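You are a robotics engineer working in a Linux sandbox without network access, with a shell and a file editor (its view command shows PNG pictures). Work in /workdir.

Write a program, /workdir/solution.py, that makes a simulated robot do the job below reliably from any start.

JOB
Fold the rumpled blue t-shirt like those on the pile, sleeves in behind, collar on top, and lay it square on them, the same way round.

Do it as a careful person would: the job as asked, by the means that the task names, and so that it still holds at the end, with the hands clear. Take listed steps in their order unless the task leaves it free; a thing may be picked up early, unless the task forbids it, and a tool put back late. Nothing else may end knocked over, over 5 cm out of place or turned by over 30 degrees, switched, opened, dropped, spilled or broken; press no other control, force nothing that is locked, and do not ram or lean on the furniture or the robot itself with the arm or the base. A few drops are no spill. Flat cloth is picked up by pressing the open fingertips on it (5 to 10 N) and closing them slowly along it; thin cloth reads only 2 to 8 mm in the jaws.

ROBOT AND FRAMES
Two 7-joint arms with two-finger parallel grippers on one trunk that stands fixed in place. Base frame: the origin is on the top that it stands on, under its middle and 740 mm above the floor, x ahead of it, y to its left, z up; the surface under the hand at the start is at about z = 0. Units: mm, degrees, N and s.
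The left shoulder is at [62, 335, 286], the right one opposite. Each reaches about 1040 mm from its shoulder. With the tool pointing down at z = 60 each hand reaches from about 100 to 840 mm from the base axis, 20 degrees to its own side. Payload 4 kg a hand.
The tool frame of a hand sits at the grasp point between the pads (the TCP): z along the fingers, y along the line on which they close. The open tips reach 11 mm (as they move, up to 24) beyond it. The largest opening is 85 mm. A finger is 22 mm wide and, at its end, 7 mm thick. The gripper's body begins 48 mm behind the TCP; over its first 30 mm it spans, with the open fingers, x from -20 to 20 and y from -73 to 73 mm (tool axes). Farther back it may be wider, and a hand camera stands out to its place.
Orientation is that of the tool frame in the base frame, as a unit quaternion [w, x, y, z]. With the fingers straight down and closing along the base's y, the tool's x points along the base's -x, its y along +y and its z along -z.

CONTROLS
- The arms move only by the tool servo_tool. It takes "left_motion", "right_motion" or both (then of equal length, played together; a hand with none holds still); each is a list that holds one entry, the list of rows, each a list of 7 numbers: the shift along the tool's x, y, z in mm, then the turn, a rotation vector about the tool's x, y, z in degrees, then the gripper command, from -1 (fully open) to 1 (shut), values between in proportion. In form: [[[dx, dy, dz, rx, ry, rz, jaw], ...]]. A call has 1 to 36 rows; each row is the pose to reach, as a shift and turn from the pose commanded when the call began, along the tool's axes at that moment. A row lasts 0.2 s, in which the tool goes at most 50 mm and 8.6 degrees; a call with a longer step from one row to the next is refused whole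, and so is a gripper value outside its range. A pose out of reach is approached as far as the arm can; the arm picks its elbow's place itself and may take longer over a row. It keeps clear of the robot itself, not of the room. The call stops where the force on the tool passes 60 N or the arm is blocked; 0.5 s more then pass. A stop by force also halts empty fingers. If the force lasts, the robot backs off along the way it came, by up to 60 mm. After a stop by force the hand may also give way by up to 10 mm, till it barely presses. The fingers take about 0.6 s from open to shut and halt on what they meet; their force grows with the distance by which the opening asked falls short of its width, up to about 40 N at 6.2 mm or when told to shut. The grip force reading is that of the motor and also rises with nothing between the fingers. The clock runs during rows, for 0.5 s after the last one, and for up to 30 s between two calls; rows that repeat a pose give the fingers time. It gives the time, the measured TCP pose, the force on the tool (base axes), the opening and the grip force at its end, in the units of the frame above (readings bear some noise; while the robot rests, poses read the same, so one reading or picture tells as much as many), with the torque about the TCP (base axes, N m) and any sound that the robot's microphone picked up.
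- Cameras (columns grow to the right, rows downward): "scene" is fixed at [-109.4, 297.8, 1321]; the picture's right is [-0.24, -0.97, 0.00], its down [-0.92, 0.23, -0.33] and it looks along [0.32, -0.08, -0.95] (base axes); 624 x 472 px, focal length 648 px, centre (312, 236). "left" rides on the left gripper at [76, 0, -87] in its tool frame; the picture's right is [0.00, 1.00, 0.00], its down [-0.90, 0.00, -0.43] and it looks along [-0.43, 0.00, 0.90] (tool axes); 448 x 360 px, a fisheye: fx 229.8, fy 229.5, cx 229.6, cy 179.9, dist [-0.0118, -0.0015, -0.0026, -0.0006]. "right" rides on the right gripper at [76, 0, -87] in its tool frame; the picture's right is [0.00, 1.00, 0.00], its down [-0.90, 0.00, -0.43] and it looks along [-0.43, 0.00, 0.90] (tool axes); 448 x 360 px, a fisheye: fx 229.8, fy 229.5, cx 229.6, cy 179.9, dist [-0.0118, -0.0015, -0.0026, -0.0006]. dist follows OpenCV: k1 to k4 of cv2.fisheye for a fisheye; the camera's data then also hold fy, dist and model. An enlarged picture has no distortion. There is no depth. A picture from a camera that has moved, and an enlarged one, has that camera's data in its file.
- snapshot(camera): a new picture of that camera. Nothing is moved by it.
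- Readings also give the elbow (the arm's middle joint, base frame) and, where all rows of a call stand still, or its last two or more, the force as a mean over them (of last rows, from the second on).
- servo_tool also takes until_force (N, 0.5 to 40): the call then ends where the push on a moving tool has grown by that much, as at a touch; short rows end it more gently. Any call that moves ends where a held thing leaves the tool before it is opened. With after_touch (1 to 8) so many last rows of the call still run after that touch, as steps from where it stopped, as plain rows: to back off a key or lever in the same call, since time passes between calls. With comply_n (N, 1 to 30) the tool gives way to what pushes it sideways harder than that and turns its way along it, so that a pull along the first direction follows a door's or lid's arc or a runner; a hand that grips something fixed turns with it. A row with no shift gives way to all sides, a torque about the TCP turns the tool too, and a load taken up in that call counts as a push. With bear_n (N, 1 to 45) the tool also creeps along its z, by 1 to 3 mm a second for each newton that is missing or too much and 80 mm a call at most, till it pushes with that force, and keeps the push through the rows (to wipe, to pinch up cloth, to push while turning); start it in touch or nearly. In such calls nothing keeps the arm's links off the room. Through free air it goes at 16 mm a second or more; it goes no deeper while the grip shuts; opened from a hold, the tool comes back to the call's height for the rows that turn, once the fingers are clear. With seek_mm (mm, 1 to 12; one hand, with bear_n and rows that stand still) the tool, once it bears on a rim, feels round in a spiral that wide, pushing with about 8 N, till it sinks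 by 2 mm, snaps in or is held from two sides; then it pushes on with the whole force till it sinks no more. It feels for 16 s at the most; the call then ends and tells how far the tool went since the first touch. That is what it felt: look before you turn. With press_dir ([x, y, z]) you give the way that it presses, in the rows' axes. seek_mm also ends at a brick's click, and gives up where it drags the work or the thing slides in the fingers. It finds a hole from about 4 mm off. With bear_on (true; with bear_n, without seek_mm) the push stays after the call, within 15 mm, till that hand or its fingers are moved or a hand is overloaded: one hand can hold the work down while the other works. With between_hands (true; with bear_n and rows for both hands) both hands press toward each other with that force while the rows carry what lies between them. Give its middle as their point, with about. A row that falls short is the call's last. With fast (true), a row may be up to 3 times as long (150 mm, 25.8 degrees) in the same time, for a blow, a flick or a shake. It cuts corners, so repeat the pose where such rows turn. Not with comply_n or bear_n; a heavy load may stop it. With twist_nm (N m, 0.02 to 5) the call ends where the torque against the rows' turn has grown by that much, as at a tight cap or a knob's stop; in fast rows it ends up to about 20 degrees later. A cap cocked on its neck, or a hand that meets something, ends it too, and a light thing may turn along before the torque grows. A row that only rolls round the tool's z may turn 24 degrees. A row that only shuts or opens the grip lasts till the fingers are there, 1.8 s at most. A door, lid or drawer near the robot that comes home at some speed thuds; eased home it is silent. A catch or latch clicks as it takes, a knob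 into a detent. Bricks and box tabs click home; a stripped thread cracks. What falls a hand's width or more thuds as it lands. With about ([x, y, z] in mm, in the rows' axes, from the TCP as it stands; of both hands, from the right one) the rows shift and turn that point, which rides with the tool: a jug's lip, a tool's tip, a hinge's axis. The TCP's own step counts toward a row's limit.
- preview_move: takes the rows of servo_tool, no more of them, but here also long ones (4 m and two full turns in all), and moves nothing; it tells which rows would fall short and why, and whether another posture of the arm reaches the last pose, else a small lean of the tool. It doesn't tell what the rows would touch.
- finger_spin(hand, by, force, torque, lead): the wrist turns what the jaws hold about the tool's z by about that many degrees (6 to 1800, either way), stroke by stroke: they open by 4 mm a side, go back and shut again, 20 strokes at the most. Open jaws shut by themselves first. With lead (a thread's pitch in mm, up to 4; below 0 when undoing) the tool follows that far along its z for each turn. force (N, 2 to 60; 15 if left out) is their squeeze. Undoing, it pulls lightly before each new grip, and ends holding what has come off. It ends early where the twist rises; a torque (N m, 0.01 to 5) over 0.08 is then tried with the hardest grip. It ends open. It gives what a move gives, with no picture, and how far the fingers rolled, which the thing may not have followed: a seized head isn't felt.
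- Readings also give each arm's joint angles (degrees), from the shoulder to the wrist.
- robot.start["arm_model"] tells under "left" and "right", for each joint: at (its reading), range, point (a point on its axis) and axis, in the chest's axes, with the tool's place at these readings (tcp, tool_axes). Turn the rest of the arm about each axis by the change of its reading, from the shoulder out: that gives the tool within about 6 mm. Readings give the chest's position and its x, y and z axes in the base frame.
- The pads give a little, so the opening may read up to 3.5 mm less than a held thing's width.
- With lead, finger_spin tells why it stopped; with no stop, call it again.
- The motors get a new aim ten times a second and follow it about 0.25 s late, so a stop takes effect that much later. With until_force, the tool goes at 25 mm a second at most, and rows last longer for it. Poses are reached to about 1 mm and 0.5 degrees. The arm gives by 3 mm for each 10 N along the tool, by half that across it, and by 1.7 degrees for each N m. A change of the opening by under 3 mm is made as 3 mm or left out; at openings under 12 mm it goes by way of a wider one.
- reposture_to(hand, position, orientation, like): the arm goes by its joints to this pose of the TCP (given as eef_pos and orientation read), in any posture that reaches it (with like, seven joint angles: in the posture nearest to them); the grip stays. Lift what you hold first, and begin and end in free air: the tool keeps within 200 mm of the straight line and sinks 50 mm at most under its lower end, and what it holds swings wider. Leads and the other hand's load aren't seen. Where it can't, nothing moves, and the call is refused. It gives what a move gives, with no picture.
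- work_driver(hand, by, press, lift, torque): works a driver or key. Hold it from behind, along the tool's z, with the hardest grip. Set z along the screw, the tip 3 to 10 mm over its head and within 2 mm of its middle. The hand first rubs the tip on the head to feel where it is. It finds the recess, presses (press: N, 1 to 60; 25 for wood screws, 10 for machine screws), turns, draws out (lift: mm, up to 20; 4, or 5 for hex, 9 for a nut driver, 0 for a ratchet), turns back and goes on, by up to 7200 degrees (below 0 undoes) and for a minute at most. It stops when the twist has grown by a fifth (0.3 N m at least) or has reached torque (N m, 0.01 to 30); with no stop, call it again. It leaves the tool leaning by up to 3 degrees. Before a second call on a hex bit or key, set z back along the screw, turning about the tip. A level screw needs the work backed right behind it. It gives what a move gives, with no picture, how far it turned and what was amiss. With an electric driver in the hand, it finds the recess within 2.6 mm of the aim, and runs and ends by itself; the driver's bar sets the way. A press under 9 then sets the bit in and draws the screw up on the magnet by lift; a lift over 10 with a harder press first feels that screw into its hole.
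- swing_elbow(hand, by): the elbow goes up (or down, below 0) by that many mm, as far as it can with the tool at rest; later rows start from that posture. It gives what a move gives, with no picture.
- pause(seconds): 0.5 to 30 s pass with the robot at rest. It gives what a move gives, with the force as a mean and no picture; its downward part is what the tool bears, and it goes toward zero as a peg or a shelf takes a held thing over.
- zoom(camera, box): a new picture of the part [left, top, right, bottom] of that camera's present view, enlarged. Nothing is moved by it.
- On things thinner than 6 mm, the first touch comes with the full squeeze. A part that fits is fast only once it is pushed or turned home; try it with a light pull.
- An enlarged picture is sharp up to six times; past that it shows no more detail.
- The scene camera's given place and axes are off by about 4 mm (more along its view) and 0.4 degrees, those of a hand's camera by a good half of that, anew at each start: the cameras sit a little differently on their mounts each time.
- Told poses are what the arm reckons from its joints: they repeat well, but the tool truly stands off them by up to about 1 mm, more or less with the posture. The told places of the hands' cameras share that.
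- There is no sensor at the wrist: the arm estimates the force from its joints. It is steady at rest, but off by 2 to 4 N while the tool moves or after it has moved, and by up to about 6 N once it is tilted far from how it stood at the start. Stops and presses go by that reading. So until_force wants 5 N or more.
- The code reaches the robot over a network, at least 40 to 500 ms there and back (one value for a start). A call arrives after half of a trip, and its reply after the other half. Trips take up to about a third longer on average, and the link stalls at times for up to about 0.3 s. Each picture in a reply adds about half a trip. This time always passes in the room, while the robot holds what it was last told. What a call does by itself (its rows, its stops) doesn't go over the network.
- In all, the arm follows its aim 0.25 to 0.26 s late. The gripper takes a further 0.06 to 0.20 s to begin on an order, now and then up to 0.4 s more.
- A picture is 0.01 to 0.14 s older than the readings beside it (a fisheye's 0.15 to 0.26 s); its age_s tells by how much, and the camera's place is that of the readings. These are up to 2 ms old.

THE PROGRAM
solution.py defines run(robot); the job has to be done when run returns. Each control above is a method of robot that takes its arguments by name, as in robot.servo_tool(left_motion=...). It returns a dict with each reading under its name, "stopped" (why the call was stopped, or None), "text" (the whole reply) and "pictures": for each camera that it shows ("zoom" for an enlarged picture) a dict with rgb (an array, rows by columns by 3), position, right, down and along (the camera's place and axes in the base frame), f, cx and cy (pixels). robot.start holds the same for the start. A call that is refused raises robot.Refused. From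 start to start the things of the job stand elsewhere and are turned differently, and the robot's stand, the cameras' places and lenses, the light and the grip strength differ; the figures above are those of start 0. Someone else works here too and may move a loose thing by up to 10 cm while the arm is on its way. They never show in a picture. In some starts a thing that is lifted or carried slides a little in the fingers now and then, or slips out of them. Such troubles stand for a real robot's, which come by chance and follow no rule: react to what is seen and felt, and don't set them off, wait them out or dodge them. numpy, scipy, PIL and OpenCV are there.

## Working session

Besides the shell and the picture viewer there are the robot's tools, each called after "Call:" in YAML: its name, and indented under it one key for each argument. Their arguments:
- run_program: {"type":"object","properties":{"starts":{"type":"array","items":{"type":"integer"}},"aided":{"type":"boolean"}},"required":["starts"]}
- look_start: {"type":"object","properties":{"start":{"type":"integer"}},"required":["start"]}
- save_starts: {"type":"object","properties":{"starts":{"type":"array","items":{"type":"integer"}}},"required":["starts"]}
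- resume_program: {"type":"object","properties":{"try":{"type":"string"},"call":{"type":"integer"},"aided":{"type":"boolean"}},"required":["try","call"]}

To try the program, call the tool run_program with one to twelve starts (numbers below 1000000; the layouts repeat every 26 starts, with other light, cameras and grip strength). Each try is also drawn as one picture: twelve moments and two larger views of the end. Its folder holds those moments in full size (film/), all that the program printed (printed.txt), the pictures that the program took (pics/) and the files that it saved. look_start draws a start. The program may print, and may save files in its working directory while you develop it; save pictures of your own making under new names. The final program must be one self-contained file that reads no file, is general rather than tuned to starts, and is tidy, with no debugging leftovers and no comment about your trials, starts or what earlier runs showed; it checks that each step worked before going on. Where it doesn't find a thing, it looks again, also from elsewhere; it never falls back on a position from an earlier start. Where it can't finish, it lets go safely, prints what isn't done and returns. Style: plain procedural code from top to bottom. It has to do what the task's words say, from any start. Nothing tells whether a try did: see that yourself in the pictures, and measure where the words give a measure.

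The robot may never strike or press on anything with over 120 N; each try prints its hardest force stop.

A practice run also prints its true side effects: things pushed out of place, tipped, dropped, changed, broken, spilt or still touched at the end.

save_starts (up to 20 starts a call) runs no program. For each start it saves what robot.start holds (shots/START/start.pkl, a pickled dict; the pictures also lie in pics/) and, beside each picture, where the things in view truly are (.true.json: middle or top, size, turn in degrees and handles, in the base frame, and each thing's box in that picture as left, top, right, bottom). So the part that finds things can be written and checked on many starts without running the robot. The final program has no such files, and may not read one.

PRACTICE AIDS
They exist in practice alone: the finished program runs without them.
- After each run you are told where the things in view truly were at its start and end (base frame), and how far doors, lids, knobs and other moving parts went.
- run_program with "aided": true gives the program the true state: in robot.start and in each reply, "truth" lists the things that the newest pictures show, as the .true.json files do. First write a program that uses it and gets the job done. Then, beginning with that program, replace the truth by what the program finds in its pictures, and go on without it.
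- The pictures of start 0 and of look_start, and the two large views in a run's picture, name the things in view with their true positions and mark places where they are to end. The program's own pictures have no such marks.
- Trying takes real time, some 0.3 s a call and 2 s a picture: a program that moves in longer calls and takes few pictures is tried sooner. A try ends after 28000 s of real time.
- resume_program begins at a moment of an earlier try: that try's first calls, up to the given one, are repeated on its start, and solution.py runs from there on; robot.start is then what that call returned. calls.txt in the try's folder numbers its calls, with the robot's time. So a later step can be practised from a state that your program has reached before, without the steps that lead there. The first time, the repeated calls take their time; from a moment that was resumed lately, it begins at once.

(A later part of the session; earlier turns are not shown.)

View /workdir/view/a.png

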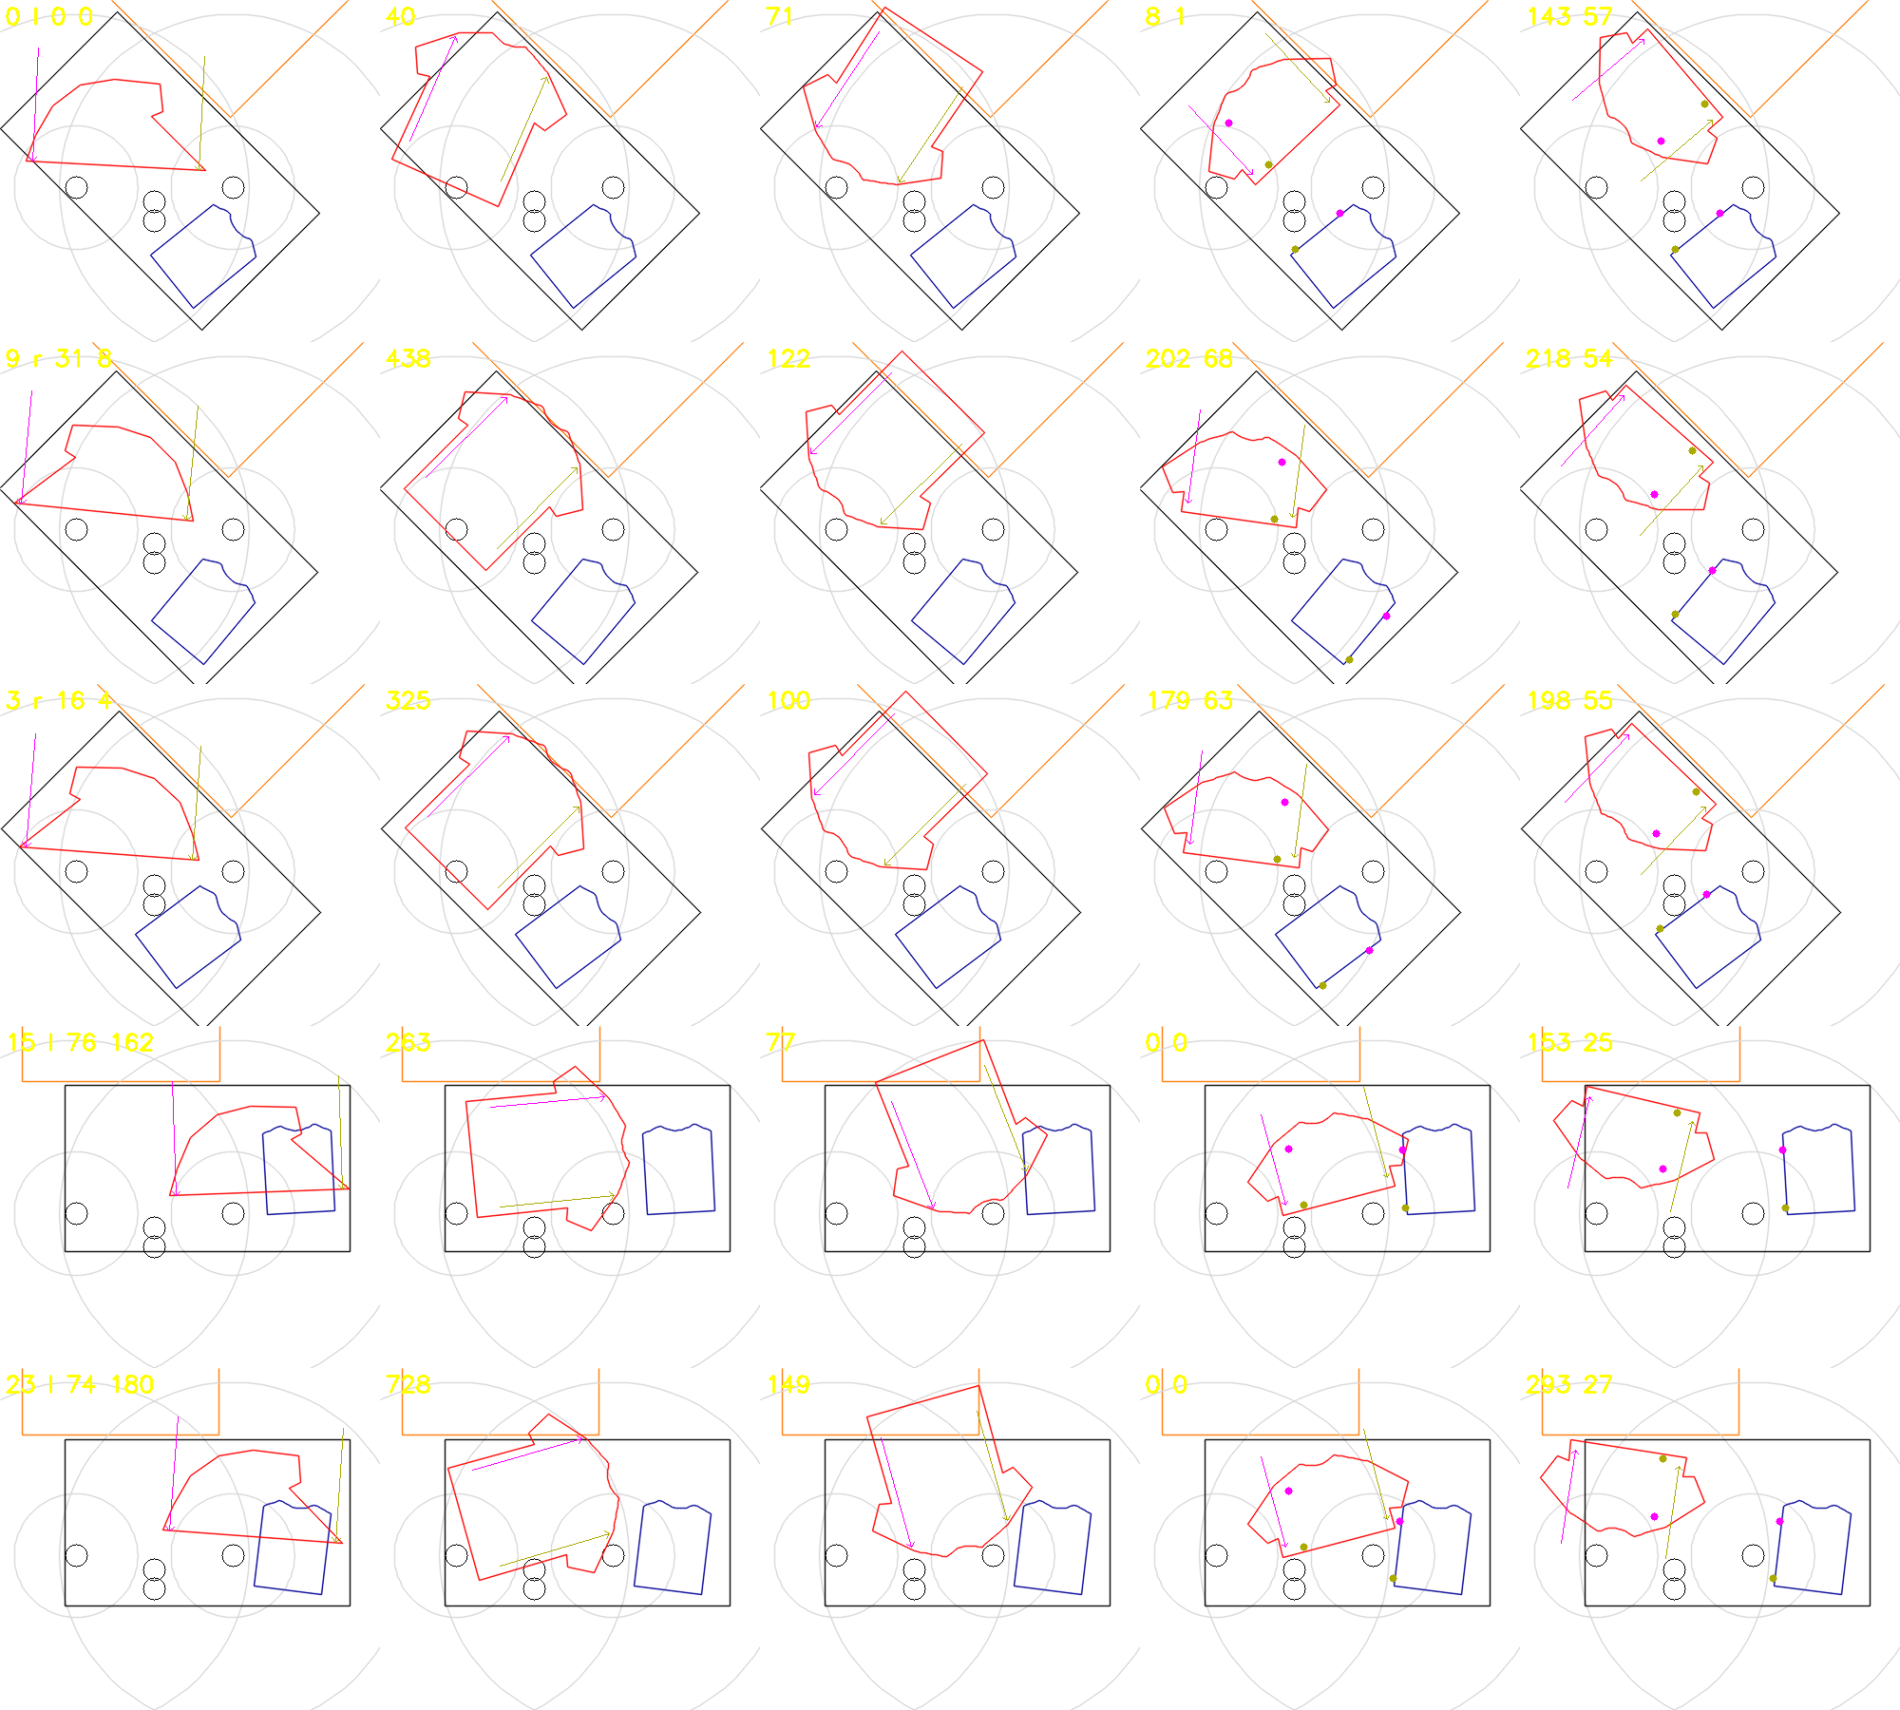

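```bash
cd /workdir; ls; ls src tools; wc -l src/* solution.py; cat mk.sh
```

```text
__pycache__
exp
mk.sh
pics
runs
shots
solution.py
src
src_009
src_011
start0
tools
view
src:
1_head.py
2_move.py
3_see.py
4_plan.py
5_job.py
6_dev.py

tools:
cloth.py
ed.py
fake.py
feas.py
fin.py
geo.py
kin.py
lanes.py
lay.py
layouts.json
layouts.py
lg.sh
looks.py
mock.py
mont.py
piles.json
plans.py
prints.json
prints.py
prints2.py
real.py
seq.py
surv.py
tails.py
yk.py
yk2.py
   106 src/1_head.py
   329 src/2_move.py
   261 src/3_see.py
   148 src/4_plan.py
   564 src/5_job.py
     6 src/6_dev.py
  1414 solution.py
  2828 total
#!/bin/sh
cd /workdir; cat src/[1-6]_*.py > solution.py; python3 -m py_compile solution.py
```

```bash
cd /workdir; cat src/1_head.py src/2_move.py
```

```text
"""Fold a rumpled t-shirt like those on the pile and lay it square on them.

The shirt is shaken out by taking its lowest point from hand to hand, and laid
down so that its shoulders show. Hung from the shoulders, it is laid down
doubled to the length of the pile. Hung from one side fold, it is laid on the
pile so that both sides and sleeves end behind. A look after each step decides
the next one.

Places on the table are complex numbers x + iy, in mm. A frame is a pair
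(origin, unit direction). A shirt's frame has its origin between the two neck
points, and its direction points out of the collar.
"""
import cv2
import numpy as np
from scipy import ndimage, stats
from scipy.spatial.transform import Rotation
import time, traceback  #dev

HANDS = ("left", "right")
OTHER = {"left": "right", "right": "left"}
OUTWARD = {"left": 1, "right": -1}

# Robot: links, fingertips past the TCP, and the camera mast that leans back between the arms.
SHOULDER_Z, UPPER_ARM, FOREARM, HAND, TIPS = 286, 421, 314, 334, 24
POST = -50 + 0j
MAST = np.r_[np.linspace([25, 0, 0], [-265, 0, 1100], 23), np.linspace([45, 0, 110], [-110, 0, 110], 4)]
LOOK_Z = 400
OPEN, NARROW, SHUT = 85, 50, 0

# The neighbouring bench: its height over the table, and the distance that hands keep from it.
BENCH_Z, BENCH_GAP = 160, 65

# Garment: its pattern, and its size when folded.
SHIRT_LENGTH, SHIRT_HALF, SLEEVE_HALF = 660, 245, 349
NECK_HALF, NECK_DIP, SEAM_HALF, SEAM_DOWN, SLEEVE_DOWN = 73, 25, 204, 62, 189
PRINT_DOWN, PRINT_WIDTH, PRINT_HEIGHT = 176, 196, 38
FOLD_LENGTH, FOLD_HALF, PILE_Z = 364, 142, 39

# Laying: how far the hands travel, and how far from the middle they take the cloth.
SPREAD_RUN, FLAT_RUN, WIDE_GRIP = 480, 480, 222

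# Where folds are aimed, from the neck and from the middle; they roll a little as they are laid.
WAIST_LINE, NEAR_LINE, FAR_LINE = 349, 149, 172

# The plan view into which pictures are drawn.
CELL, CORNER, CELLS = 2.5, -650 - 950j, 640
PLAN = CORNER + CELL * (np.arange(CELLS)[:, None] + 1j * np.arange(CELLS))

rig = {}
world = {}
V = {}  #dev


def log(*a):  #dev
    with open("log.txt", "a") as f: print(*a, file=f)  #dev


def ri(a):  #dev
    a = np.asarray(a)  #dev
    if np.iscomplexobj(a): a = np.stack([a.real, a.imag], -1)  #dev
    return str(np.round(a).astype(int).tolist()).replace(" ", "")  #dev


def fr(f):  #dev
    return f"{ri(f[0])}@{bearing(f[1]):.1f}"  #dev


def turn(degrees):
    return np.exp(1j * np.radians(degrees))


def bearing(vector):
    return np.degrees(np.angle(vector))


def near(angle, middle, period=360):
    """The equivalent of an angle that lies nearest to middle."""
    return middle + (angle - middle + period / 2) % period - period / 2


def over(value, limit=0):
    return np.maximum(value - limit, 0)


def place(frame, points):
    return frame[0] + frame[1] * points


def local(frame, points):
    return (points - frame[0]) / frame[1]


def mesh(along, across):
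    return (np.asarray(along)[:, None] + 1j * np.asarray(across)).ravel()


def unit(vector):
    return vector / (abs(vector) + 1e-9)


def inside(box, points):
    """Depth of points in a rectangle, given as (centre frame, half length, half width)."""
    points = local(box[0], points)
    return np.minimum(box[1] - abs(points.real), box[2] - abs(points.imag))


# ------------------------------------------------------------------ moving
# A hand's state is [x, y, z of the shut fingertips, yaw, gap, lean x, lean y].

def aim(point=None, z=np.nan, yaw=np.nan, gap=np.nan, lean=None):
    """A goal for a hand; what is left out stays as it is."""
    point, lean = (complex(np.nan, np.nan) if v is None else v for v in (point, lean))
    return np.array([point.real, point.imag, z, yaw, gap, lean.real, lean.imag])


def leg(goals, step=45, rows=1, paired=False):
    """One stretch of a move: mm a row, least rows, and whether cloth joins the hands."""
    return goals, step, rows, paired


def both(**goal):
    return {hand: aim(**goal) for hand in HANDS}


def spots(states=None):
    return {hand: complex(*state[:2]) for hand, state in (states or rig["state"]).items()}


def spot(hand):
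    return spots()[hand]


def swing(points, goals):
    """How far the line between the hands turns when they go from points to goals."""
    return near(bearing(goals["left"] - goals["right"]), 90) - near(bearing(points["left"] - points["right"]), 90)


def heading(hand, point):
    """Bearing from the arm's base, with the seam of the angle toward the post."""
    return near(bearing(point - rig["base"][hand]), 80 * OUTWARD[hand])


def least_tilt(radius, z):
    """The smallest outward tilt of the tool with which the arm gets there in comfort."""
    tilt = np.radians(np.arange(-35, 95, 0.5))
    out = radius[:, None] - HAND * np.sin(tilt)
    up = z[:, None] + HAND * np.cos(tilt) - SHOULDER_Z
    span = np.hypot(out, up)
    elbow = np.arccos(np.clip((span ** 2 - UPPER_ARM ** 2 - FOREARM ** 2) / (2 * UPPER_ARM * FOREARM), -1, 1))
    shoulder = np.arctan2(out, up) - np.arctan2(FOREARM * np.sin(elbow), UPPER_ARM + FOREARM * np.cos(elbow))
    wrist = np.degrees(np.pi - tilt - shoulder - elbow)
    cost = over(span, 715) + over(270, span) + 5 * over(wrist, 104) + 1e-3 * abs(tilt)
    return np.degrees(tilt[np.argmin(cost, axis=1)])


def poses(hand, states):
    """TCP positions and orientations for rows of states."""
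    out = states[:, 0] + 1j * states[:, 1] - rig["base"][hand]
    lean = least_tilt(abs(out), states[:, 2]) * out / abs(out) + states[:, 5] + 1j * states[:, 6]
    level = np.zeros(len(states))
    rotation = (Rotation.from_rotvec(np.c_[lean.imag, -lean.real, level], degrees=True)
                * Rotation.from_rotvec(np.c_[level, level, states[:, 3]], degrees=True)
                * Rotation.from_rotvec([np.pi, 0, 0]))
    return states[:, :3] - rotation.apply([0, 0, TIPS]), rotation


def measured(hand):
    w, x, y, z = rig["reading"][hand + "_orientation"]
    return np.array(rig["reading"][hand + "_eef_pos"], float), Rotation.from_quat([x, y, z, w])


def resync(hand):
    """Take the hand's state from its reading."""
    position, rotation = rig["sent"][hand] = measured(hand)
    state = rig["state"][hand]
    state[:3] = position + rotation.apply([0, 0, TIPS])
    x, y, z = rotation.apply([0, 0, 1])
    lean = np.degrees(np.arccos(np.clip(-z, -1, 1))) * turn(bearing(complex(x, y)))
    upright = Rotation.from_rotvec([-lean.imag, lean.real, 0], degrees=True) * rotation
    state[3] = near(bearing(complex(*upright.apply([1, 0, 0])[:2])), state[3])
    out = spot(hand) - rig["base"][hand]
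    lean -= least_tilt(np.array([abs(out)]), state[2:3])[0] * out / abs(out)
    state[5:] = lean.real, lean.imag


def keep(reply):
    rig["reading"] = {**rig["reading"], **reply}
    r = rig["reading"]; rig["n"] = rig.get("n", 0) + 1  #dev
    log(" ", rig["n"], "t", r["t"], "real %.0f" % (time.time() - rig["t0"]), r.get("stopped") or "", *[f"{h[0]}{ri(r[h + '_eef_pos'])} f{ri(r[h + '_contact_force'])} o{r[h + '_opening']} J{ri(r[h + '_joint angles'])}" for h in HANDS])  #dev
    return reply


def between(start, end, paired):
    """States on the way, about 10 mm apart: round each arm's base, or round the middle of a pair."""
    shares = np.linspace(0, 1, 6 + int(max(np.linalg.norm(end[hand][:3] - start[hand][:3]) for hand in start) / 10))
    states = {hand: start[hand] + shares[:, None] * (end[hand] - start[hand]) for hand in start}
    for hand in start:
        if paired:
            centre_a, centre_b = sum(spots(start).values()) / 2, sum(spots(end).values()) / 2
            middle = 90 * OUTWARD[hand]
        else:
            centre_a = centre_b = rig["base"][hand]
            middle = 80 * OUTWARD[hand]
        a, b = spots(start)[hand] - centre_a, spots(end)[hand] - centre_b
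        by = near(bearing(b), middle) - near(bearing(a), middle)
        point = centre_a + shares * (centre_b - centre_a) + a * (1 + shares * (abs(b / a) - 1)) * turn(shares * by)
        states[hand][:, 0], states[hand][:, 1] = point.real, point.imag
    return states


def squeeze(points, others, distance):
    """For rows of points: the cost of coming within a distance of other points."""
    gaps = np.linalg.norm(points[:, :, None] - others, axis=-1).min(axis=(1, 2))
    return over(distance, gaps) ** 2 / 15


def posture(hand, states):
    """Points along an arm for rows of states, and the cost of each for the joints and for what stands fixed."""
    positions, rotations = poses(hand, states)
    base, axis = rig["base"][hand], rotations.apply([0, 0, 1])
    wrist = positions - (HAND - TIPS) * axis
    out = wrist[:, 0] + 1j * wrist[:, 1] - base
    aside = out / unit(states[:, 0] + 1j * states[:, 1] - base)
    line = np.copysign(abs(out), aside.real) + 1j * (wrist[:, 2] - SHOULDER_Z)
    span = abs(line)
    upper = UPPER_ARM * unit(line) * np.exp(1j * np.arccos(np.clip((span ** 2 + UPPER_ARM ** 2 - FOREARM ** 2) / (2 * span * UPPER_ARM), -1, 1)))
    elbow = base + upper.real * unit(out) * np.sign(aside.real)
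    elbow = np.c_[elbow.real, elbow.imag, SHOULDER_Z + upper.imag]
    fore = (wrist - elbow) / np.linalg.norm(wrist - elbow, axis=1, keepdims=True)
    points = np.stack([*np.linspace([[base.real, base.imag, SHOULDER_Z]], elbow, 5)[2:], *np.linspace(elbow, wrist, 5)[1:],
                       *np.linspace(wrist, positions - 85 * axis, 4)[1:]], axis=1)
    bend = np.degrees(np.arccos(np.clip((fore * axis).sum(1), -1, 1)))
    roll = rotations.inv().apply(fore) @ [1, 1j, 0]
    cost = 3 * (over(span, 724) + over(265, span)) + 6 * over(bend, 107) + 6 * abs(roll) * over(abs(bearing(roll)), 155)
    cost += over(130, abs(out)) * abs(unit(aside).imag) + 3 * over(100, points[:, -1, 2])
    points = np.concatenate([points, (positions + rotations.apply([55, 0, -87]))[:, None]], axis=1)
    columns = np.concatenate([np.linspace([b.real, b.imag, 0], [b.real, b.imag, SHOULDER_Z], 6) for b in rig["base"].values()])
    by_bench = np.minimum(inside(world["bench"], points @ [1, 1j, 0]), BENCH_Z - points[..., 2]).max(1)
    return points, cost + squeeze(points, MAST, 100) + squeeze(points, columns, 120) + over(by_bench, -65) ** 2 / 5


def steer(states):
    """Lean and turn a pair of hands, step by step, so that the arms keep clear. Tells the worst cost on the way."""
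    (left, left_cost), (right, right_cost) = (posture(hand, states[hand]) for hand in HANDS)
    if (left_cost + right_cost + squeeze(left, right[:, None], 130)).max() < 2 and all(abs(way[0, 5:]).max() < 3 for way in states.values()):
        return 0
    nudges = np.zeros((75, 7))
    nudges[:, [3, 5, 6]] = np.stack(np.meshgrid([0, -5, 5], [0, -2, 2, -4, 4], [0, -2, 2, -4, 4]), -1).reshape(-1, 3)
    arms, changes, worst = {"left": left[0], "right": right[0]}, {hand: np.zeros_like(states[hand]) for hand in HANDS}, 0
    for i in range(1, len(left)):
        for hand in HANDS:
            change = changes[hand][i - 1] + nudges
            options = states[hand][i] + change
            points, cost = posture(hand, options)
            cost += squeeze(points, arms[OTHER[hand]], 130)
            best = np.argmin(cost + 0.3 * np.hypot(options[:, 5], options[:, 6]) + 0.5 * abs(change[:, 3]))
            changes[hand][i], arms[hand], worst = change[best], points[best], max(worst, cost[best])
    for hand in HANDS:
        states[hand][1:] += ndimage.gaussian_filter1d(changes[hand], 1.5, axis=0, mode="nearest")[1:]
    return worst


def rows_of(now, legs):
    """The state of each hand in every row of legs that begin at now, and the worst cost of steering."""
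    fast = max(one[1] for one in legs) > 48
    paths, worst = {hand: [] for hand in now}, 0
    for goals, step, rows, paired in legs:
        end = {hand: np.where(np.isnan(goals.get(hand, aim())), now[hand], goals.get(hand, aim())) for hand in now}
        for hand in HANDS * paired:
            end[hand][3] += swing(spots(now), spots(end)) * np.isnan(goals[hand][3])
        states = between(now, end, paired)
        worst = max(worst, steer(states) if paired else 0)
        need = 0
        for hand, way in states.items():
            positions, rotations = poses(hand, way)
            shift = np.maximum(np.linalg.norm(np.diff(way[:, :3], axis=0), axis=1) / step,
                               np.linalg.norm(np.diff(positions, axis=0), axis=1) / (130 if fast else 46))
            twist = np.degrees((rotations[:-1].inv() * rotations[1:]).magnitude()) / (14 if fast else 7)
            need = np.maximum(np.maximum(need, (rows - 1e-6) / len(shift)), np.maximum(shift, twist))
        total = np.r_[0, np.cumsum(need)]
        at_rows = np.linspace(0, total[-1], int(np.ceil(total[-1])) + 1)[1:]
        for hand, way in states.items():
            paths[hand].extend(np.transpose([np.interp(at_rows, total, column) for column in way.T]))
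        now = {hand: way[-1] for hand, way in states.items()}
    return {hand: np.array(path) for hand, path in paths.items()}, worst


def send(paths, options):
    """Play up to 36 states a hand. Tells why the call stopped, if it did."""
    motions, ends = {}, {}
    for hand, states in paths.items():
        positions, rotations = poses(hand, states)
        position, rotation = rig["sent"][hand]
        rows = np.c_[rotation.inv().apply(positions - position),
                     (rotation.inv() * rotations).as_rotvec(degrees=True),
                     np.clip(1 - 2 * states[:, 4] / OPEN, -1, 1)]
        motions[hand + "_motion"] = [rows.tolist()]
        ends[hand] = positions[-1], rotations[-1]
    try:
        stopped = keep(rig["robot"].servo_tool(**motions, **options))["stopped"]
    except rig["robot"].Refused as refusal:
        log("REFUSED", refusal)  #dev
        keep(rig["robot"].pause(seconds=0.5))
        stopped = str(refusal)
    for hand, (position, rotation) in ends.items():
        rig["state"][hand], rig["sent"][hand] = paths[hand][-1].copy(), (position, rotation)
        true_position, true_rotation = measured(hand)
        miss = np.linalg.norm(true_position - position)
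        if stopped or "bear_n" in options or miss > 4 or (true_rotation.inv() * rotation).magnitude() > 0.025:
            if "bear_n" not in options: log("   OFF", hand, ri(true_position - position), round(np.degrees((true_rotation.inv() * rotation).magnitude()), 1), [l[:200] for l in rig["reading"]["text"].split("\n") if "row" in l])  #dev
            resync(hand)
        if stopped:
            opening = rig["reading"][hand + "_opening"]
            rig["state"][hand][4] = SHUT if opening < 18 else opening
        if miss > 60 and not stopped and "bear_n" not in options:
            stopped = "the %s arm fell short" % hand
    return stopped


def move(*legs, **options):
    """Play legs one after another. A stop raises RuntimeError, unless a touch was asked for."""
    paths, worst = rows_of({hand: rig["state"][hand] for hand in HANDS if any(hand in one[0] for one in legs)}, legs)
    if worst > 5: log("   steered %.0f" % worst, [ri(p[np.argmax(np.hypot(*p[:, 5:].T)), 5:]) for p in paths.values()])  #dev
    if max(one[1] for one in legs) > 48:
        options["fast"] = True
    for first in range(0, max(map(len, paths.values())), 36):
        stopped = send({hand: path[first:first + 36] for hand, path in paths.items()}, options)
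        if stopped and "until_force" in options:
            return
        if stopped:
            raise RuntimeError(stopped)


def rest(hand):
    """The goal at which an empty hand is out of the way."""
    out = near(30 * OUTWARD[hand], 0)
    return aim(rig["base"][hand] + 340 * turn(out), LOOK_Z, out, OPEN, 0j)


def straighten(hand):
    """Bring the arm by its joints to rest, in a posture that leaves the wrist room to turn."""
    state = rest(hand)
    positions, rotations = poses(hand, state[None])
    x, y, z, w = rotations[0].as_quat().tolist()
    keep(rig["robot"].reposture_to(hand=hand, position=positions[0].tolist(), orientation=[w, x, y, z],
                                   like=[-OUTWARD[hand] * float(state[3]), 5, 0, 85, 0, 90, 0]))
    rig["state"][hand] = state
    resync(hand)


def holds(hand):
    return rig["state"][hand][4] == SHUT and rig["reading"][hand + "_opening"] > 0.5


def check_hold(*hands):
    for hand in hands:
        if not holds(hand):
            raise RuntimeError("the %s hand has lost the shirt" % hand)


def wrist_turn(hand, point, closing, spin):
    """The yaw, from the arm's heading, at which a hand closes along a line and has room for a spin."""
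    return near(bearing(1j * closing) - heading(hand, point), -np.clip(spin / 2, -75, 75), 180)


def spin_to(points, goals):
    """How far each wrist turns when a pair of hands goes from points to goals."""
    return {hand: swing(points, goals) - bearing(goals[hand] - base) + bearing(points[hand] - base) for hand, base in rig["base"].items()}


def pinch(points, closings, floor=0, goals=None, gap=NARROW, shifts=None):
    """Press open fingertips on the cloth at points, and shut them along closings.

    A pair of hands is turned so that it can go on to goals. Near the bench a hand leans away from it.
    """
    above = {}
    for hand, point in points.items():
        yaw = heading(hand, point) + wrist_turn(hand, point, closings[hand], spin_to(points, goals)[hand] if goals else 0)
        lean = np.clip(0.45 * (inside(world["bench"], point) + 135), 0, 24) * (world["bench"][0][1] / turn(yaw)).real * turn(yaw)
        above[hand] = aim(point, 240, yaw, gap, lean)
    move(leg(above, 100), leg({hand: aim(z=floor + 55) for hand in points}, 70),
         leg({hand: aim(z=floor + 16) for hand in points}, 30), leg({hand: aim(z=floor + 3) for hand in points}, 10))
    shifts = shifts or {}
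    try:
        move(leg({hand: aim() for hand in points}, rows=2),
             leg({hand: aim(spot(hand) + 0.6 * shifts.get(hand, 0), gap=20) for hand in points}, rows=3),
             leg({hand: aim(spot(hand) + shifts.get(hand, 0), gap=SHUT) for hand in points}), bear_n=7)
    except RuntimeError:
        move(leg({hand: aim(gap=SHUT) for hand in points}))
    check_hold(*points)


def pair_leg(points, z, step=45):
    """A leg for two hands that cloth joins; they stay above the pile."""
    lowest = {hand: (PILE_Z + 10) * (inside(pile_box(), points[hand]) > -25) for hand in HANDS}
    return leg({hand: aim(points[hand], max(z, lowest[hand])) for hand in HANDS}, step, paired=True)


def spanned(points, span):
    """Two points, moved along their line till they are span apart."""
    middle = sum(points.values()) / 2
    return {hand: middle + unit(point - middle) * span / 2 for hand, point in points.items()}


def gates(points):
    """The places that a pair of hands passes on its way to points, if those are beside the robot or behind it."""
    middle, span = sum(points.values()) / 2, abs(points["left"] - points["right"])
    if abs(middle.imag) > 420:
        passes = [(440 - 380j, 45)] * int(middle.real < 330)
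    else:
        passes = [(190 - 110j, 20), (-170 - 170j, -5)] * int(middle.real < 0)
    lines = [centre + span / 2 * turn(way) * np.array([1, -1]) for centre, way in passes]
    return [dict(zip(HANDS, line if middle.imag < 0 else line.conj()[::-1])) for line in lines]


def come_back():
    """Take the hands back through the gates that they have passed."""
    passed = [gate for gate in rig["gates"][::-1] if sum(gate.values()).real > sum(spots().values()).real - 200]
    if passed:
        z = max(rig["state"]["left"][2], 400)
        move(pair_leg(spots(), z - 100, 60), *[pair_leg(gate, z, 60) for gate in passed])
    rig["gates"] = []


def let_go(hands, gap=36):
    """Open the hands and draw them out of the cloth."""
    move(leg({hand: aim(gap=gap) for hand in hands}, rows=2))
    draw_out(hands)


def draw_out(hands):
    tips = {hand: rig["state"][hand][:3] - rig["sent"][hand][1].apply([0, 0, 55]) for hand in hands}
    move(leg({hand: aim(complex(*tip[:2]), tip[2]) for hand, tip in tips.items()}, 25),
         leg({hand: aim(z=max(tip[2], 200)) for hand, tip in tips.items()}, 50, paired=len(hands) > 1))
```

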